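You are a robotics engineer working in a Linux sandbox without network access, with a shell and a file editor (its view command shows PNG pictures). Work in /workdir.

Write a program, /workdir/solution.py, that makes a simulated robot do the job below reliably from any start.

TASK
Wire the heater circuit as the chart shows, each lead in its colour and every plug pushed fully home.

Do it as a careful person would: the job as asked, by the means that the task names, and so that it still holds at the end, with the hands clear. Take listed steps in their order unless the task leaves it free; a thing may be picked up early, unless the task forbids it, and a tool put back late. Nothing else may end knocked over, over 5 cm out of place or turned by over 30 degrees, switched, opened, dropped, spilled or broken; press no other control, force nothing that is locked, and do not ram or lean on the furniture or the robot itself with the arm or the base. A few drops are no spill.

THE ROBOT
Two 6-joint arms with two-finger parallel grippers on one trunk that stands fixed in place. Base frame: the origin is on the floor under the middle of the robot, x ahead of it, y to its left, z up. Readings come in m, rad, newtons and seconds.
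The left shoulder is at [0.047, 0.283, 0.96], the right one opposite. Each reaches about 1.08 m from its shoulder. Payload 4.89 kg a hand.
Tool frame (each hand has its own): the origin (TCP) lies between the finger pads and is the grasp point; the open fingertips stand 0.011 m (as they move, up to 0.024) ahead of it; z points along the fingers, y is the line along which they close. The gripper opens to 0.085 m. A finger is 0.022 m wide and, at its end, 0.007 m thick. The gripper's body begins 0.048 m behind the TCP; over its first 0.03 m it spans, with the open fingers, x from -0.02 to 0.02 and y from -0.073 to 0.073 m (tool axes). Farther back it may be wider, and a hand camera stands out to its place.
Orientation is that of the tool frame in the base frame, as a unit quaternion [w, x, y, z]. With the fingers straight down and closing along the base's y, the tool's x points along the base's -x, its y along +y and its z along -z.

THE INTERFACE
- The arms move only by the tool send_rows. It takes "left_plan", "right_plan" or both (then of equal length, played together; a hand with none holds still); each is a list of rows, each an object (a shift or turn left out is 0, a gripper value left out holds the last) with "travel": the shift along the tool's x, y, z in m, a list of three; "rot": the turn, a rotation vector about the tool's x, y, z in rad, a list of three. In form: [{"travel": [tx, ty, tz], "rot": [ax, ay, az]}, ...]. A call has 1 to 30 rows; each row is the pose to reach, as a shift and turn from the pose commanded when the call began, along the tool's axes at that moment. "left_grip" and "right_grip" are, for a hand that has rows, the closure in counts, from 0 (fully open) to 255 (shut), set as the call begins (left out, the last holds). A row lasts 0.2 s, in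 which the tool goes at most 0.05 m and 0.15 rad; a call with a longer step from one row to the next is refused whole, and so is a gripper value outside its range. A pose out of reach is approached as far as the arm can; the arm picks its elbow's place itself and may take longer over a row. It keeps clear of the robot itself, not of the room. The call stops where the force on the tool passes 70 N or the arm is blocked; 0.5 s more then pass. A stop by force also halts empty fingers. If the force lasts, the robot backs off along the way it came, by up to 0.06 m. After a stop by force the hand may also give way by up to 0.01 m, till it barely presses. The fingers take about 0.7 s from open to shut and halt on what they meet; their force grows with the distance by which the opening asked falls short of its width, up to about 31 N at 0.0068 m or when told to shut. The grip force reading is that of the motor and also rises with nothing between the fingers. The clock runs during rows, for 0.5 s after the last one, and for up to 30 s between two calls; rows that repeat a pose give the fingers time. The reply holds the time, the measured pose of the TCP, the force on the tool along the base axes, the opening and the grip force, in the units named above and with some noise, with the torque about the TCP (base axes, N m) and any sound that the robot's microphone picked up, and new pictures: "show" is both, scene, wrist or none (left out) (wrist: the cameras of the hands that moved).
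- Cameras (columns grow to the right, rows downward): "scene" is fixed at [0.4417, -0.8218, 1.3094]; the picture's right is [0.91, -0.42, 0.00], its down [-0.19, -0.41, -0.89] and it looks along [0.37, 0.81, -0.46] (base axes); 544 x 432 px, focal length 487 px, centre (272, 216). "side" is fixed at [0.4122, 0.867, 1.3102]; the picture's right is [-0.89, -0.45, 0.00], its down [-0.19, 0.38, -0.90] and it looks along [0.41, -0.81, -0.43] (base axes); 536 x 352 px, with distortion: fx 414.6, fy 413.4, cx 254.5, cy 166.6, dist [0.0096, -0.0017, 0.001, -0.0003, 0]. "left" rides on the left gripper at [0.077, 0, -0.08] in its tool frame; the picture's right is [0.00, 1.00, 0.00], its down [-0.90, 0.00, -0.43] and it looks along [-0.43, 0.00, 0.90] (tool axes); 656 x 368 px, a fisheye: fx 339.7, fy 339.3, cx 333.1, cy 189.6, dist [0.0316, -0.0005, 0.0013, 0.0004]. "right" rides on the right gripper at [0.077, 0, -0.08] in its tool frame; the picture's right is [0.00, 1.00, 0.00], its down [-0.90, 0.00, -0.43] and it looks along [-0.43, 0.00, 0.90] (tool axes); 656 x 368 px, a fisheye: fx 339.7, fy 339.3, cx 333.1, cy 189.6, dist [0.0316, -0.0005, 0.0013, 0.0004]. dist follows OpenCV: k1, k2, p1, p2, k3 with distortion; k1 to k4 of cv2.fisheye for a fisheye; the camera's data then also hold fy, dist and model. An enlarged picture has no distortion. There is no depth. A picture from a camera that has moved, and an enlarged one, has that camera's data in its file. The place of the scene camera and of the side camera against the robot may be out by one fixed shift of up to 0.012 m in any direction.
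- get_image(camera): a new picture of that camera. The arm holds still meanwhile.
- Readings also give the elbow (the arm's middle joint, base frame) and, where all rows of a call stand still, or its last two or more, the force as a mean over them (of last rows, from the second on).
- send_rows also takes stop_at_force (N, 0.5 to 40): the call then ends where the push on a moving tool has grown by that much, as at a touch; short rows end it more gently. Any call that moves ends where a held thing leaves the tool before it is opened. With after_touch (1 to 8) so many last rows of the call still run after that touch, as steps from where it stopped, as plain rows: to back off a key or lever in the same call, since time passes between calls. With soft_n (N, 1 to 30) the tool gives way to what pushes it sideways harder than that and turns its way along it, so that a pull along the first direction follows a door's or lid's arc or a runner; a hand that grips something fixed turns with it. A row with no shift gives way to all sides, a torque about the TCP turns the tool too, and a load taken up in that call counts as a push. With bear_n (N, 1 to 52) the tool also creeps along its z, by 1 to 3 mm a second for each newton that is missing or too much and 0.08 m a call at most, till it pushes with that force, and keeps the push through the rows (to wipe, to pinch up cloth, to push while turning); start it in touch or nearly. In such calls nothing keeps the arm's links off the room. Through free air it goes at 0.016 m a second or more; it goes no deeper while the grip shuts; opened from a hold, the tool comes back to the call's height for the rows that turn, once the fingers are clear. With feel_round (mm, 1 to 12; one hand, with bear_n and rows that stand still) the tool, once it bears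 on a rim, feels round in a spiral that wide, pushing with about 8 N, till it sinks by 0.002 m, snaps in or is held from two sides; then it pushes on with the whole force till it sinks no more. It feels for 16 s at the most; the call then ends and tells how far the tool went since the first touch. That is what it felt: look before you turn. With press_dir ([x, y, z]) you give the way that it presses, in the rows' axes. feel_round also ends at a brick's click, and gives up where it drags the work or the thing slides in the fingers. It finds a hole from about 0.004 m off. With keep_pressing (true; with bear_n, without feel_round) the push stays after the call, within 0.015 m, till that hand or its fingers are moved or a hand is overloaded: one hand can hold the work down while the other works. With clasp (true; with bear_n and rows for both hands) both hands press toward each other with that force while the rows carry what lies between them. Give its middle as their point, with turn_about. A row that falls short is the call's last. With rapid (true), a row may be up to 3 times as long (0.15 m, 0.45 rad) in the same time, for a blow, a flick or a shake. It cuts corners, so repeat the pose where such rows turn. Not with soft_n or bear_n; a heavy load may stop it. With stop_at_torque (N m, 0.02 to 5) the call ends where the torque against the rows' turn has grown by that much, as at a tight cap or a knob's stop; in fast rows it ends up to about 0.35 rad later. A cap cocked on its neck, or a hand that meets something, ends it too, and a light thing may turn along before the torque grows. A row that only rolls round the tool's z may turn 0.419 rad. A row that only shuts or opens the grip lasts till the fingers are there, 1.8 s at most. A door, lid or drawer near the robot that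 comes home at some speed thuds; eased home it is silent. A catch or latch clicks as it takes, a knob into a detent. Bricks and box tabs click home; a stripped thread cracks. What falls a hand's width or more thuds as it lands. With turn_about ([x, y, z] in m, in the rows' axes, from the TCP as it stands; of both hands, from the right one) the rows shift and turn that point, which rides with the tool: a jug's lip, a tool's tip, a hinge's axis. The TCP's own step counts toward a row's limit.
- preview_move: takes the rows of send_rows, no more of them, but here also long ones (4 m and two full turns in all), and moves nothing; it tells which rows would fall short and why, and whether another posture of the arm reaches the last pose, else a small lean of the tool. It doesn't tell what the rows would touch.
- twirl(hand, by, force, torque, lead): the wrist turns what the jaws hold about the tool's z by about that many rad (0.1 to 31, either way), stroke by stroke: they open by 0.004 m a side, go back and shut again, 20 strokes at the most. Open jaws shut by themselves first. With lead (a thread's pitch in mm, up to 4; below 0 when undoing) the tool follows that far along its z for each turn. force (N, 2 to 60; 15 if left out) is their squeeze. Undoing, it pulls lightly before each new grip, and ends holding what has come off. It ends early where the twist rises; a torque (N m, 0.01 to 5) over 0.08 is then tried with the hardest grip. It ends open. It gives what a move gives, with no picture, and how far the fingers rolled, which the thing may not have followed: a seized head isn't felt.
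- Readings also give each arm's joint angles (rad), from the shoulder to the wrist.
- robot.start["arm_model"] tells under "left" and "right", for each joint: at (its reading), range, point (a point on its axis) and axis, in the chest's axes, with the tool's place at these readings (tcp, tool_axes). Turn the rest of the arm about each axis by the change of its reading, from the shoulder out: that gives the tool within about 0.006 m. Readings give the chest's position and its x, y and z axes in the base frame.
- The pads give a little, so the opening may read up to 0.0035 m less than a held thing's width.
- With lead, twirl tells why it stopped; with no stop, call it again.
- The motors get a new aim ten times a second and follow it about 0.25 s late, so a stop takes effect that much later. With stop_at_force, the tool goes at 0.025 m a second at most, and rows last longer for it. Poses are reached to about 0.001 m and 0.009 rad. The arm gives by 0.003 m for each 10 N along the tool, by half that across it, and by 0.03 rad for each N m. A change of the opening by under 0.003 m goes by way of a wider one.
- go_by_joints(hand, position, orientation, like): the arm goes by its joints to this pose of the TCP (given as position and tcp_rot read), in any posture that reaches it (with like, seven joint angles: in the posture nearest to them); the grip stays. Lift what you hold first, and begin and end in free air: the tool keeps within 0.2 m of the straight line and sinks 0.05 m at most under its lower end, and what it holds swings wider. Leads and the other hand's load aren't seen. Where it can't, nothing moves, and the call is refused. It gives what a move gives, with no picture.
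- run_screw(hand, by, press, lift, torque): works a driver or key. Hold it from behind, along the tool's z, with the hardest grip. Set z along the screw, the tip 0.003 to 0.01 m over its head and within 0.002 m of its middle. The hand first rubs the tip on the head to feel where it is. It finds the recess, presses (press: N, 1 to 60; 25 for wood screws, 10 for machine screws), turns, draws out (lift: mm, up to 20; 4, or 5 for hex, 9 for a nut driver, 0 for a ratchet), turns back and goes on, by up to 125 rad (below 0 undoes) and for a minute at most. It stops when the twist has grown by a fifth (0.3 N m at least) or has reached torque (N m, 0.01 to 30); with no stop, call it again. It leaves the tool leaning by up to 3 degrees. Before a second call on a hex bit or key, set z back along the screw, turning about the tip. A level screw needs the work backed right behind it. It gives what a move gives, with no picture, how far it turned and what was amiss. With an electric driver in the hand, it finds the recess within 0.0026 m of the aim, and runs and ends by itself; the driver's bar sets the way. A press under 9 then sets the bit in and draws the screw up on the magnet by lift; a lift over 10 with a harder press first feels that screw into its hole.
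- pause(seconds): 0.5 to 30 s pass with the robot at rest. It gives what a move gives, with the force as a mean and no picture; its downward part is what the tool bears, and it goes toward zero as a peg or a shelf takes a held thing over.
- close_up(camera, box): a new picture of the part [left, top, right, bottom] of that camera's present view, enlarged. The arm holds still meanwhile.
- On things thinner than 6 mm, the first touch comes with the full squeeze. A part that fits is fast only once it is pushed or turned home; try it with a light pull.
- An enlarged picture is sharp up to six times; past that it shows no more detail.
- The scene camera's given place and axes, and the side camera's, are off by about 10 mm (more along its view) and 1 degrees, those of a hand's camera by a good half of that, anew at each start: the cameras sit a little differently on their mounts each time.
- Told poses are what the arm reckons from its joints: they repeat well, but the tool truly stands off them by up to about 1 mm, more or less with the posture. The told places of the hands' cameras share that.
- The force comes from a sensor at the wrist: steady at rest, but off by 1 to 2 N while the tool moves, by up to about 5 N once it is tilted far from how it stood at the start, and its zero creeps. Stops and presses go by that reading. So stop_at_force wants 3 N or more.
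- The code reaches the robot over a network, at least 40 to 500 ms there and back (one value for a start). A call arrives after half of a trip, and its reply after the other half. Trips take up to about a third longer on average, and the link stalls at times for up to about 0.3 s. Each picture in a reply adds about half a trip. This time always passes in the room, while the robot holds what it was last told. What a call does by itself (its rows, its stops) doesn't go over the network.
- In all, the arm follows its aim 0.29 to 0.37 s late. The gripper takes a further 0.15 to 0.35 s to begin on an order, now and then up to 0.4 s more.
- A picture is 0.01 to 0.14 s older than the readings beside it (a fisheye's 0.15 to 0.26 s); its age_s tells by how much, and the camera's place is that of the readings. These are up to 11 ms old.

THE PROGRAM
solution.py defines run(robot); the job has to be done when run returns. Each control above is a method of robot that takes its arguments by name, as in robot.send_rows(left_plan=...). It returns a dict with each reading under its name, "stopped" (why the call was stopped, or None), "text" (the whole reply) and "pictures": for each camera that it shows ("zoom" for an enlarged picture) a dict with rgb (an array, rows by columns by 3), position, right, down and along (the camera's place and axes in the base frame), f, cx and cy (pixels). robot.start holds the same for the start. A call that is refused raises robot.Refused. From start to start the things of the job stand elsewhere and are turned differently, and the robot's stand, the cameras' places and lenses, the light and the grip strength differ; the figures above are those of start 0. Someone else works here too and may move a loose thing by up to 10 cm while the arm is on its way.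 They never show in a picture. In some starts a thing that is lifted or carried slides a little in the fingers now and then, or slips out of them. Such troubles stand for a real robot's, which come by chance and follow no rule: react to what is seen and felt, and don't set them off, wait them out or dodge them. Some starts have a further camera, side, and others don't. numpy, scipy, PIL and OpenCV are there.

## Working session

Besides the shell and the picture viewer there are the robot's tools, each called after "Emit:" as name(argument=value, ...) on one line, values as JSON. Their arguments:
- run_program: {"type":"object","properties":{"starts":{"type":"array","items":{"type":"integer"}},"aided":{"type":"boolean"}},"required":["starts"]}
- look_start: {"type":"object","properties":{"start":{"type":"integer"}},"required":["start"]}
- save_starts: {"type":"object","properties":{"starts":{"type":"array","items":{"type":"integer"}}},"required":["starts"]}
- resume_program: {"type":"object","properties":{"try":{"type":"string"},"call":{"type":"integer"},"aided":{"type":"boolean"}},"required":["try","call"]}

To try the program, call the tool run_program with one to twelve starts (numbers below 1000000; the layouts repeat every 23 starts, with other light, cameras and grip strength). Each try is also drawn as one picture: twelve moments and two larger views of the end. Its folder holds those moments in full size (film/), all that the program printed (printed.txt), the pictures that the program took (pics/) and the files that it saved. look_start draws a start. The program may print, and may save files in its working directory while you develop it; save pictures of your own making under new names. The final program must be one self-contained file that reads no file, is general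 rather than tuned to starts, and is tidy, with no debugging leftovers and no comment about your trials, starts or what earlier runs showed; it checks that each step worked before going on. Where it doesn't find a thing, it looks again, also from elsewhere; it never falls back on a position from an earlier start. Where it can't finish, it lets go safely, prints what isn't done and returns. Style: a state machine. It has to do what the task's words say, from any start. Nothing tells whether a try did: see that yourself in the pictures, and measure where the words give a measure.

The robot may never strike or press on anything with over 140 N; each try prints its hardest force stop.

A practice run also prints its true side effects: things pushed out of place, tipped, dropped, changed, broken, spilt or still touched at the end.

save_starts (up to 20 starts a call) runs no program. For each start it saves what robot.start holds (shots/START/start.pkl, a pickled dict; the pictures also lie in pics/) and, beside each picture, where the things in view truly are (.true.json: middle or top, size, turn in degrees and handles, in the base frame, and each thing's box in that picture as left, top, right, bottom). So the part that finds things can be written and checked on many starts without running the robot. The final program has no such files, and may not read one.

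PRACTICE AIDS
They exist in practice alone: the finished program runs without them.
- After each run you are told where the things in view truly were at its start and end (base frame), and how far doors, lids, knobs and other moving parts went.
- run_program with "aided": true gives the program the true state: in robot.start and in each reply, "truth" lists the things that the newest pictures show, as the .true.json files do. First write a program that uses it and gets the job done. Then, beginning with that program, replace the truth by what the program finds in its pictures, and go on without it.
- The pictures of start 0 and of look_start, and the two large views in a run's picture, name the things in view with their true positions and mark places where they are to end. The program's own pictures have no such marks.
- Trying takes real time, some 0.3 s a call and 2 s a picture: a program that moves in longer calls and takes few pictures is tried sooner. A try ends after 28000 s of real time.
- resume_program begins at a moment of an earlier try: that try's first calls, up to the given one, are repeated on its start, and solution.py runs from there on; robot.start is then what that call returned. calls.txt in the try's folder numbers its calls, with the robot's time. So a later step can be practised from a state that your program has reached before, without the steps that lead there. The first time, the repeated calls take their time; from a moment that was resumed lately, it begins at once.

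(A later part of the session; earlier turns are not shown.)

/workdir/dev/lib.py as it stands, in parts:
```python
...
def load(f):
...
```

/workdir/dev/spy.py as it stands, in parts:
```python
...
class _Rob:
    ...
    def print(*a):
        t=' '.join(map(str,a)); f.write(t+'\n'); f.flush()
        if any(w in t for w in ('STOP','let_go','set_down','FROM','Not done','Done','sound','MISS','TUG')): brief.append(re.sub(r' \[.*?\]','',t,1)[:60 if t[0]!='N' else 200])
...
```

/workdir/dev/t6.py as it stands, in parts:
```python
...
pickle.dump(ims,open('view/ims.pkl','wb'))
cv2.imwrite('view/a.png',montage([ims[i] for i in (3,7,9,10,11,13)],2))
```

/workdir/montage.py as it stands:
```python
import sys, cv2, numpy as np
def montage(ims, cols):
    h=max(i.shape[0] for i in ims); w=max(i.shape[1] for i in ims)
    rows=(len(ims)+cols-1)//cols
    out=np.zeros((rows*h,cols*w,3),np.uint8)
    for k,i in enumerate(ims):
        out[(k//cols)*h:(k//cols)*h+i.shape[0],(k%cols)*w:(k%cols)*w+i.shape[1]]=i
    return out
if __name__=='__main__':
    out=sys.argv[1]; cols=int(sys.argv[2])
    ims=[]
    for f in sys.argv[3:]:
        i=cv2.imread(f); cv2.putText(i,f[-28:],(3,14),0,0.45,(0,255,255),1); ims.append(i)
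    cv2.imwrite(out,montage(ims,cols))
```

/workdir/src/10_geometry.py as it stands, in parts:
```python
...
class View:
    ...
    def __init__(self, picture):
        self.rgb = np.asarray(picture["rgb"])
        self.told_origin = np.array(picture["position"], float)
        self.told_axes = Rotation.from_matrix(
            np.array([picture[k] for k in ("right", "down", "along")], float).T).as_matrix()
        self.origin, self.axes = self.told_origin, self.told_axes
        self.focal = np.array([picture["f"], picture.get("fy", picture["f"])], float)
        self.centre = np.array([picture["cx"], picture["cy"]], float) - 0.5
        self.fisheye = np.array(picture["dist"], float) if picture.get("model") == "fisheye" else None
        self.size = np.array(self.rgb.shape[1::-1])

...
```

```bash
cd /workdir
cat > tr.sh <<'E'
#!/bin/bash
# tr.sh RUNGLOB : trouble lines with the move they belong to
for d in /workdir/runs/$1*; do echo "== $(basename $d) $(grep -c '] approach' $d/log.txt) moves"; awk '/\] approach/{a=$0; sub(/\[[^]]*\] approach/,"",a); f=""; if(a~/FROM|TUG/){print a; a=""}} /fit .* plug /{f=$NF} /STOP/{s=$0; sub(/.*hand\): /,"",s); st=substr(s,1,45)} /\] (let_go|set_down)|MISS/{x=$0; sub(/\[[^]]*\] /,"",x); print a, "| fit",f,"|",x,st; a=""; st=""} /^Not done/{print}' $d/log.txt | head -${2:-14} | cut -c1-190; done
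E
chmod +x tr.sh; ./tr.sh 018
```

```text
== 018_start24 11 moves
#235  yellow (776,-109) right yaw 67 lean 14 -> 6 land None | fit 1.54 | #244 set_down z 39.8 open 11.9 
 | fit 1.54 | #246 let_go z 0.6 open 11.9 the force on the tool changed by as much as w
== 018_start25 45 moves
#285  red (603,81) left yaw 149 lean 14 -> 2 land None | fit 1.55 | #297 align MISS 1 
 | fit 1.55 | #300 align MISS 2 
 | fit 1.55 | #303 set_down z 43.6 open 11.7 
 | fit 1.55 | #305 let_go z -1.5 open 11.7 the force on the tool changed by as much as w
#336  red (673,137) left yaw 29 lean 14 -> 2 land None | fit 1.49 | #346 align MISS 1 
 | fit 1.49 | #349 align MISS 2 
 | fit 1.49 | #352 set_down z 43.3 open 12.1 
 | fit 1.49 | #354 let_go z -1.1 open 12.1 the force on the tool changed by as much as w
#385  red (659,195) left yaw 37 lean 14 -> 2 land None | fit 1.49 | #395 align MISS 1 
 | fit 1.49 | #398 align MISS 2 
 | fit 1.49 | #401 set_down z 42.8 open 12.1 
 | fit 1.49 | #403 let_go z -1.2 open 11.7 the force on the tool changed by as much as w
#434  red (830,168) FROM 1 gap 0.0 left yaw 0 lean 14 -> 1 land [659, 9]
#460  red (687,71) left yaw 0 lean 24 -> 2 land None | fit 1.57 | #470 align MISS 1 
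== 018_start27 12 moves
#255  blue (880,-100) FROM 7 gap 1.0 right yaw 0 lean 14 -> 7 land None
#350  blue (880,-225) FROM 9 gap 0.8 right yaw 0 lean 14 -> 9 land None
== 018_start28 19 moves
#128  yellow (725,-80) right yaw 52 lean 14 -> 6 land None | fit 1.52 | #136 set_down z 39.1 open 11.5 
 | fit 1.52 | #138 let_go z 1.3 open 11.5 the force on the tool changed by as much as w
#280  black (753,-206) right yaw -7 lean 24 -> 5 land [660, 106] | fit 1.33 | #287 set_down z 101.4 open 11.5 the force on the tool passed its limit at 97 
 | fit 1.33 | #290 let_go z 2.5 open 11.5 the force on the tool passed its limit at 91 
#307  yellow (715,-190) right yaw 97 lean 20 -> 6 land [660, -269] | fit 1.46 | #317 set_down z 39.0 open 12.0 the force on the tool passed its limit at 81 
 | fit 1.46 | #319 let_go z 0.3 open 12.0 the force on the tool changed by as much as w
#393  black (719,44) left yaw 19 lean 2 -> TUG [-80.0, 0.0, 3.0] land None
 | fit  | #399 let_go z 12.0 open 2.8 
#412  red (829,-31) FROM 4 gap -0.1 left yaw 0 lean 14 -> 4 land [720, 148]
#500  black (829,208) FROM 0 gap -0.3 left yaw 0 lean 14 -> 0 land [660, -17]
== 018_start29 13 moves
#231  yellow (718,-10) right yaw 67 lean 9 -> 6 land None | fit 1.59 | #239 set_down z 39.0 open 11.6 
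 | fit 1.59 | #241 let_go z 0.5 open 11.6 the force on the tool changed by as much as w
#279  black (801,100) left yaw -22 lean 9 -> 5 land [680, 264] | fit 1.47 | #285 let_go z 11.1 open 3.2 
#307  black (678,-97) right yaw -21 lean 2 -> TUG [-40.0, 69.3, 3.0] land None
 | fit  | #313 let_go z 2.5 open 2.9 
== 018_start30 10 moves
== 018_start31 10 moves
== 018_start32 12 moves
#178  yellow (699,-100) right yaw 75 lean 9 -> 6 land None | fit 1.60 | #187 set_down z 39.5 open 11.5 
 | fit 1.60 | #189 let_go z -0.4 open 11.5 the force on the tool changed by as much as w
#254  red (831,219) FROM 1 gap -0.1 left yaw 0 lean 14 -> 1 land [701, 60]
== 018_start33 12 moves
#284  yellow (695,-73) right yaw 59 lean 14 -> 6 land None | fit 1.57 | #293 set_down z 38.8 open 11.7 
 | fit 1.57 | #295 let_go z 0.5 open 11.7 the force on the tool changed by as much as w
#326  yellow (727,-101) right yaw 45 lean 14 -> 6 land None | fit 1.51 | #337 align MISS 1 
 | fit 1.51 | #338 set_down z 40.2 open 12.0 
 | fit 1.51 | #340 let_go z -0.0 open 12.0 the force on the tool changed by as much as w
== 018_start34 13 moves
#255  black (707,-157) right yaw -22 lean 24 -> 5 land [660, 96] | fit 1.32 | #260 let_go z 7.5 open 19.2 
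#283  black (675,-145) right yaw -21 lean 2 -> TUG [-40.0, -69.3, 3.0] land None
 | fit  | #289 let_go z 2.7 open 3.2 
#325  black (830,258) FROM 0 gap -0.3 left yaw 0 lean 14 -> 0 land [680, 14]
== 018_start35 11 moves
#205  red (765,195) left yaw 7 lean 14 -> 3 land [680, -17] | fit 1.55 | #212 let_go z 230.3 open 0.0 the held thing left the tool; the commanded p
#277  red (829,218) FROM 1 gap -0.0 left yaw 0 lean 14 -> 4 land [659, 137]
 | fit 1.43 | #284 let_go z 346.8 open 0.0 the held thing left the tool; the commanded p
Not done (no plug can be taken): the red lead from ammeter - to heater +
== 018_start36 11 moves
#152  black (821,-156) right yaw 15 lean 9 -> 5 land None | fit 1.38 | #160 set_down z 40.6 open 11.6 
 | fit 1.38 | #162 let_go z 1.3 open 11.6 the force on the tool changed by as much as w
```

```bash
cd /workdir && for s in 24 28 29 32 33 36; do grep -B4 "] set_down" runs/018_start$s/log.txt | grep -e fit -e socket | cut -c1-90 | sed "s/^/$s/"; done; sed -n '/^#285/,/^#305/p' runs/018_start25/log.txt | cut -c1-120;  sed -n '/^#326/,/^#340/p' runs/018_start33/log.txt | cut -c1-120
```

```text
24   fit yellow held  [-0.2, 0.4, 0.3] yaw 1.0 pitch 1.5 score 0.41
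24   fit yellow slid  [-0.7, 0.4, 0.7] yaw 1.1 pitch 1.3 score 0.42
24   socket [-0.2, 0.2, 0.7] score 0.69
28   fit yellow held  [-2.2, 1.7, 1.2] yaw 0.1 pitch 5.4 score 0.51
28   fit yellow slid  [-2.8, 1.7, 1.6] yaw 0.1 pitch 5.1 score 0.51
28   socket [-0.5, -0.0, 0.3] score 0.68
28   fit black plug  [1.3, 0.2, 0.1] yaw 1.1 pitch 0.7 score 1.33
28   fit yellow held  [1.3, 1.9, 1.2] yaw -0.2 pitch 5.7 score 0.36
28   fit yellow slid  [8.4, -0.6, 8.9] yaw -0.5 pitch -10.3 score 0.41
28   socket [-0.3, 0.1, 0.1] score 0.64
29   fit yellow held  [1.3, -0.6, 0.1] yaw -0.1 pitch -0.3 score 0.56
29   fit yellow slid  [1.4, -0.6, 0.1] yaw -0.1 pitch -0.3 score 0.56
29   socket [-0.4, 0.2, 0.7] score 0.68
32   fit yellow held  [0.5, -1.0, -0.7] yaw 0.4 pitch 1.4 score 0.52
32   fit yellow slid  [1.7, -0.9, -1.7] yaw 0.3 pitch 2.0 score 0.52
32   socket [-0.3, -0.2, 0.2] score 0.68
33   fit yellow held  [-1.3, 2.2, 1.9] yaw 0.8 pitch 6.0 score 0.51
33   fit yellow slid  [-2.4, 2.2, 2.8] yaw 0.7 pitch 5.5 score 0.52
33   socket [-0.3, 0.6, 0.9] score 0.67
33   fit yellow held  [-1.1, 0.4, -0.3] yaw 0.0 pitch 7.1 score 0.40
33   fit yellow slid  [-0.1, 0.4, -1.1] yaw 0.2 pitch 7.8 score 0.41
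33   socket [-0.4, 0.6, 1.1] score 0.67
36   fit black held  [0.7, 1.4, -0.2] yaw 0.4 pitch -0.5 score 0.62
36   fit black slid  [1.0, 1.4, -0.4] yaw 0.4 pitch -0.4 score 0.62
36   socket [-1.0, 0.7, 1.0] score 0.80
#285 [1062s/455s] choose 
   wired 0:-0.3 1:-0.1 3:-0.2 4:0.1 5:-0.1 6:0.0 7:-0.0 8:-0.0 9:-0.1 loose red(603,81,149|0.32>1)
#285 [1062s/455s] approach red (603,81) left yaw 149 lean 14 -> 2 land None
   fit red plug  [16.8, 2.5, 0.3] yaw 1.6 pitch -0.1 score 1.55
#289 [1076s/461s] grasp 
#292 [1086s/468s] carry z -1.6 open 11.7
#294 [1111s/476s] align 
   fit red held  [0.7, -0.5, -0.9] yaw 0.1 pitch -0.0 score 0.48
   fit red slid  [3.5, -0.6, -2.8] yaw 0.2 pitch 0.9 score 0.50
   socket [0.4, 3.9, 1.7] score 0.24
#295 [1116s/476s] insert 
   push 5.0 tip [0.9, -0.1, -0.6] F 13.4 [1.9, 2.0] 0.0117
   push -14.0 tip [-14.4, 0.3, -0.1] F 0.1 [-0.0, -0.1] 0.0117
#297 [1131s/483s] align MISS 1
   fit red touched  [0.6, -0.1, 0.7] yaw 0.0 pitch -0.1 score 0.51
   fit red slid  [3.7, -0.2, -1.4] yaw 0.0 pitch 0.7 score 0.54
   socket [0.8, 4.2, 2.0] score 0.27
#298 [1134s/483s] insert 
   push 5.0 tip [-0.2, -0.3, -0.5] F 15.5 [1.1, 2.8] 0.0117
   push -14.0 tip [-14.4, -0.0, -0.4] F -0.5 [0.1, -0.1] 0.0117
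#300 [1149s/490s] align MISS 2
   fit red touched  [0.4, -0.1, -0.2] yaw 0.0 pitch -0.1 score 0.51
   fit red slid  [3.4, -0.1, -2.2] yaw 0.0 pitch 0.8 score 0.54
   socket [0.6, 4.0, 1.9] score 0.27
#301 [1153s/490s] insert 
   push 5.0 tip [0.3, 0.1, -0.5] F 13.1 [1.8, 1.3] 0.0117
   push -14.0 tip [-14.0, 0.2, 0.6] F 0.3 [-0.2, -0.1] 0.0117
#303 [1165s/498s] set_down z 43.6 open 11.7
   #305 STOP stopped in row 20 (left hand): the force on the tool changed by as much as was asked; the commanded pose no
#305 [1189s/506s] let_go z -1.5 open 11.7
#326 [1169s/479s] choose 
   wired 0:-0.4 1:-0.0 2:-0.1 3:-0.1 4:0.0 5:-0.0 7:0.0 8:-0.0 9:-0.0 loose yel(727,-101,45|0.72>8)
#326 [1169s/479s] approach yellow (727,-101) right yaw 45 lean 14 -> 6 land None
   fit yellow plug  [0.8, 0.7, 0.9] yaw 1.1 pitch 0.1 score 1.51
#329 [1178s/484s] grasp 
#332 [1187s/491s] carry z 0.5 open 12.0
#333 [1198s/495s] align 
   fit yellow held  [2.7, 1.2, 0.7] yaw 0.7 pitch 2.3 score 0.36
   fit yellow slid  [-2.1, 1.4, 2.9] yaw -0.3 pitch 9.7 score 0.41
   socket [-0.3, 0.2, 0.8] score 0.66
#334 [1201s/495s] insert 
   push 5.0 tip [5.3, -0.1, 1.4] F 0.3 [-0.5, -0.8] 0.012
   push 11.0 tip [7.1, -0.5, 1.6] F 14.3 [-3.0, 1.1] 0.012
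   push -14.0 tip [-13.8, -0.4, 0.7] F 0.1 [-0.7, -0.8] 0.012
#337 [1217s/504s] align MISS 1
   fit yellow held  [-1.1, 0.4, -0.3] yaw 0.0 pitch 7.1 score 0.40
   fit yellow slid  [-0.1, 0.4, -1.1] yaw 0.2 pitch 7.8 score 0.41
   socket [-0.4, 0.6, 1.1] score 0.67
#338 [1221s/504s] set_down z 40.2 open 12.0
   #340 STOP stopped in row 21 (right hand): the force on the tool changed by as much as was asked; the commanded pose n
#340 [1244s/515s] let_go z -0.0 open 12.0
```

```bash
cd /workdir && cat > sv.py <<'E'
# sv.py RUN:CALL[:hand] ... : the survey picture nearest to y (or inner) at or before these calls, 2 columns
import sys,glob,pickle,cv2,numpy as np
from montage import montage
ims=[]
for a in sys.argv[1:]:
    r,c,*o=a.split(':'); d=glob.glob('runs/%s'%r)[0]; tag=o[0] if o and not o[0].lstrip('-').isdigit() else 'survey'
    fs=[f for f in sorted(glob.glob(d+'/d*_%s.pkl'%tag),key=lambda f:int(f.split('/')[-1][1:].split('_')[0])) if int(f.split('/')[-1][1:].split('_')[0])<=int(c)]
    D=pickle.load(open(fs[-1],'rb'))
    if tag=='survey':
        y=int(o[0])/1e3 if o else 0.11
        im=min(D['views'],key=lambda v:abs(v['told_origin'][1]-y))['rgb'][...,::-1][30:,:]
    else:
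        im=D['view']['rgb'][...,::-1]
        if im.shape[0]>400: im=np.pad(cv2.resize(im,(338,338),interpolation=cv2.INTER_AREA),((0,0),(159,159),(0,0)))
        else: im=im[30:]
    im=im.copy(); cv2.putText(im,fs[-1][5:-4],(3,14),0,0.45,(0,255,255),1); ims.append(im)
cv2.imwrite('view/a.png',montage(ims,2))
E
python3 sv.py 018_start25:285 018_start25:295:held 018_start25:336 018_start25:344:held 018_start28:280:-110 018_start28:307:-110
```

```text
(no output)
```

View /workdir/view/a.png

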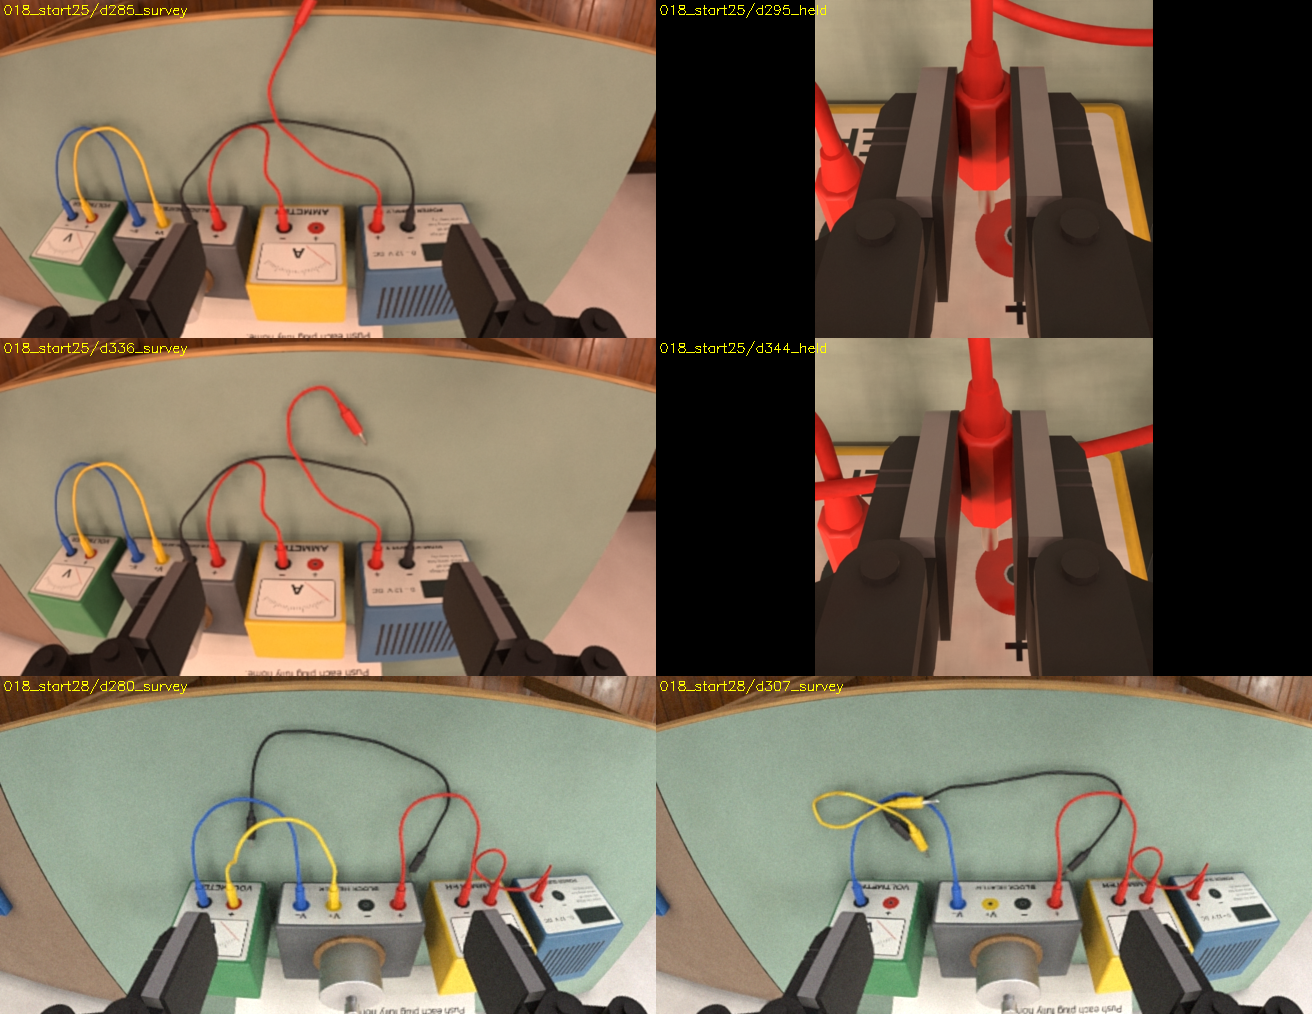

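```bash
cd /workdir
python3 - <<'E'
import pickle,glob,numpy as np
np.set_printoptions(precision=1,suppress=True,linewidth=200)
G=np.r_[0,np.cumsum([40,75,40,85,40,40,40,85,40])]
for d in sorted(glob.glob('runs/018*')):
    s=pickle.load(open(sorted(glob.glob(d+'/state*.pkl'))[0],'rb'))
    P=np.vstack([s['sockets'][0][:5],s['sockets'][1][5:]])*1e3
    y=P[:,1]+G; print(d[-2:],'y',y-np.median(y),'x',np.abs(P[:,0]-np.median(P[:,0])).max().round(1),'z',np.abs(P[:,2]-785).max().round(1))
    if d.endswith('25'): print(s['sockets'][0].T*1e3,s['sockets'][1].T*1e3,sep='\n')
E
grep -e wired -e approach runs/018_start35/log.txt | tail -12 | cut -c1-230; python3 sv.py 018_start35:205 018_start35:230 018_start35:255 018_start35:277 018_start35:300 018_start35:300:260
```

```text
24 y [-0.3 -0.2 -0.3 -0.3 -0.2  0.3  0.3  0.5  0.3  0.2] x 1.3 z 1.0
25 y [-1.2 -1.2 -7.4 -1.1 -1.5  1.6  1.5  1.6  1.2  1.1] x 2.5 z 7.2
[[ 840.   840.2  838.1  839.5  836.8  837.2  835.7  840.2  833.5  836.4]
 [ 208.6  168.6   87.3   53.7  -31.7  -67.5 -109.8 -152.3 -229.6 -272.8]
 [ 785.5  785.2  792.2  786.9  792.2  789.1  792.2  785.1  792.2  789.5]]
[[ 833.3  838.6  839.6  839.5  839.4  839.4  839.3  839.3  839.3  839.2]
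 [ 205.2  170.7   96.9   56.7  -28.5  -68.6 -108.8 -148.7 -234.1 -274.2]
 [ 791.7  786.7  785.8  785.8  785.7  785.7  785.7  785.6  785.4  785.5]]
27 y [ 0.9  1.   1.1  1.1  1.3 -1.1 -1.  -0.9 -1.2 -1.2] x 1.1 z 0.7
28 y [-1.2 -1.3 -1.4 -1.5 -1.6  1.2  1.2  1.4  1.3  1.3] x 0.2 z 0.7
29 y [ 1.3  1.3  1.4  1.4  1.3 -1.3 -1.4 -1.3 -1.6 -1.6] x 0.7 z 0.1
30 y [-0.9 -0.7 -0.2 -0.   0.4  1.   0.8  0.8  0.  -0.1] x 1.0 z 0.5
31 y [-0.7 -0.7 -0.8 -0.7 -0.4  0.4  0.4  0.6  0.5  0.4] x 1.4 z 0.8
32 y [ 0.4  0.5  0.6  0.7  0.8 -0.8 -0.7 -0.4 -0.5 -0.4] x 1.2 z 0.8
33 y [-1.5 -1.3 -0.9 -0.7 -0.9  0.9  1.   1.   0.7  0.7] x 1.2 z 1.8
34 y [-0.9 -1.  -1.  -1.1 -1.2  1.   1.1  1.2  1.   0.9] x 0.5 z 0.9
35 y [-1.2 -1.5 -1.9 -2.  -2.1  1.3  1.3  1.5  1.3  1.2] x 1.1 z 1.0
36 y [-1.  -1.  -0.8 -0.8 -0.7  1.2  1.1  1.2  0.9  0.7] x 0.5 z 1.3
   wired 0:-0.3 5:-0.1 6:-0.1 7:-0.1 8:-0.2 9:0.0 loose red(738,365,29|0.81>y461) red(760,301,45|0.80>-) red(681,461,29|0.79>y365)
#225 [917s/393s] approach red (681,461) left yaw 29 lean 14 -> 1 land None
   wired 0:-0.3 1:-0.0 5:-0.1 6:-0.1 7:-0.1 8:-0.2 9:0.0 loose red(744,349,67|0.87>1) red(762,301,37|0.81>-)
#250 [1015s/442s] approach red (744,349) left yaw 67 lean 14 -> 2 land None
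   wired 0:-0.3 1:-0.0 2:0.0 5:-0.1 6:-0.1 7:-0.1 8:-0.2 9:0.0 loose red(760,301,45|0.81>2)
#277 [1135s/490s] approach red (829,218) FROM 1 gap -0.0 left yaw 0 lean 14 -> 4 land [659, 137]
   wired 0:-0.3 2:0.0 5:-0.1 6:-0.1 7:-0.1 8:-0.2 9:0.0 loose red(762,301,37|0.81>2)
#301 [1225s/532s] approach red (762,301) left yaw 37 lean 9 -> 1 land None
   wired 0:-0.3 1:-0.0 2:0.0 5:-0.1 6:-0.1 7:-0.1 8:-0.2 9:0.0 loose 
   wired 0:-0.3 1:-0.0 2:0.0 5:-0.1 6:-0.1 7:-0.1 8:-0.2 9:0.0 loose 
   wired 0:-0.3 1:-0.0 2:0.0 5:-0.1 6:-0.1 7:-0.1 8:-0.2 9:0.0 loose 
   wired 0:-0.3 1:-0.0 2:0.0 5:-0.1 6:-0.1 7:-0.1 8:-0.2 9:0.0 loose 
```

View /workdir/view/a.png

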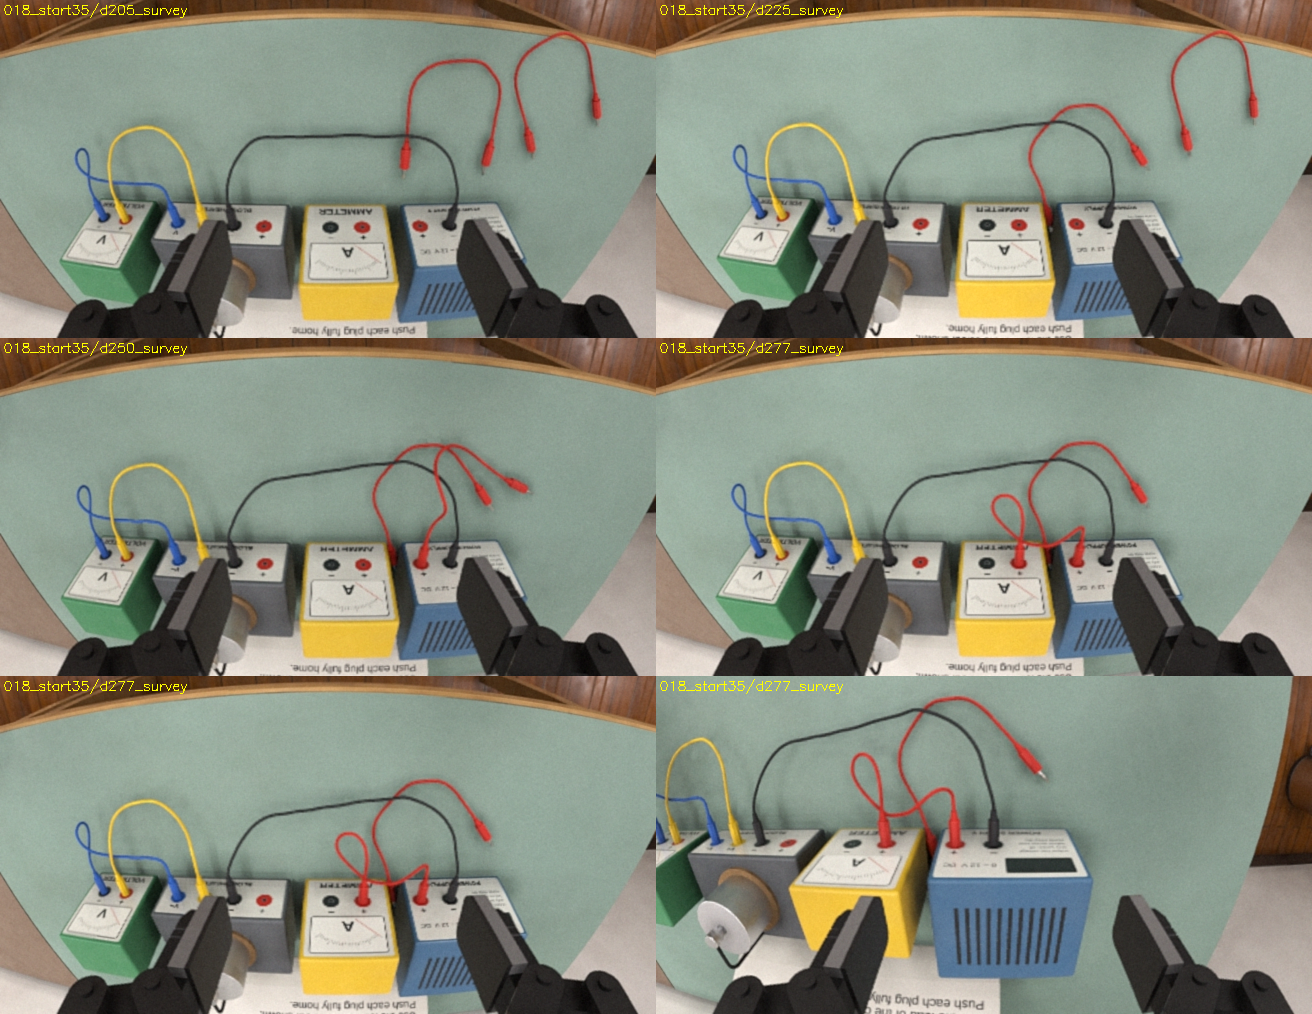

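```bash
cd /workdir && ls && wc -l src/*.py dev/*.py
```

```text
dev
lg.sh
mk.sh
mkres.py
montage.py
pics
runs
shots
show.py
solution.py
src
start0
sv.py
tr.sh
view
    45 src/00_head.py
   107 src/10_geometry.py
   187 src/20_sockets.py
   290 src/30_survey.py
   141 src/35_fit.py
    33 src/40_gripper.py
   139 src/50_arms.py
   270 src/60_plan.py
   316 src/70_job.py
    53 dev/base.py
    21 dev/e1.py
    28 dev/e10.py
    30 dev/e2.py
    24 dev/e3.py
    10 dev/e4.py
    29 dev/e5.py
    31 dev/e6.py
    11 dev/e7.py
    13 dev/e8.py
    19 dev/e9.py
    20 dev/geo.py
    52 dev/lib.py
    65 dev/spy.py
    15 dev/t1.py
    22 dev/t10.py
    17 dev/t11.py
    11 dev/t12.py
    12 dev/t13.py
    10 dev/t14.py
    12 dev/t15.py
    15 dev/t16.py
     9 dev/t17.py
    44 dev/t2.py
     4 dev/t3.py
    19 dev/t4.py
    13 dev/t5.py
    16 dev/t6.py
    12 dev/t7.py
     8 dev/t8.py
    13 dev/t9.py
  2186 total
```

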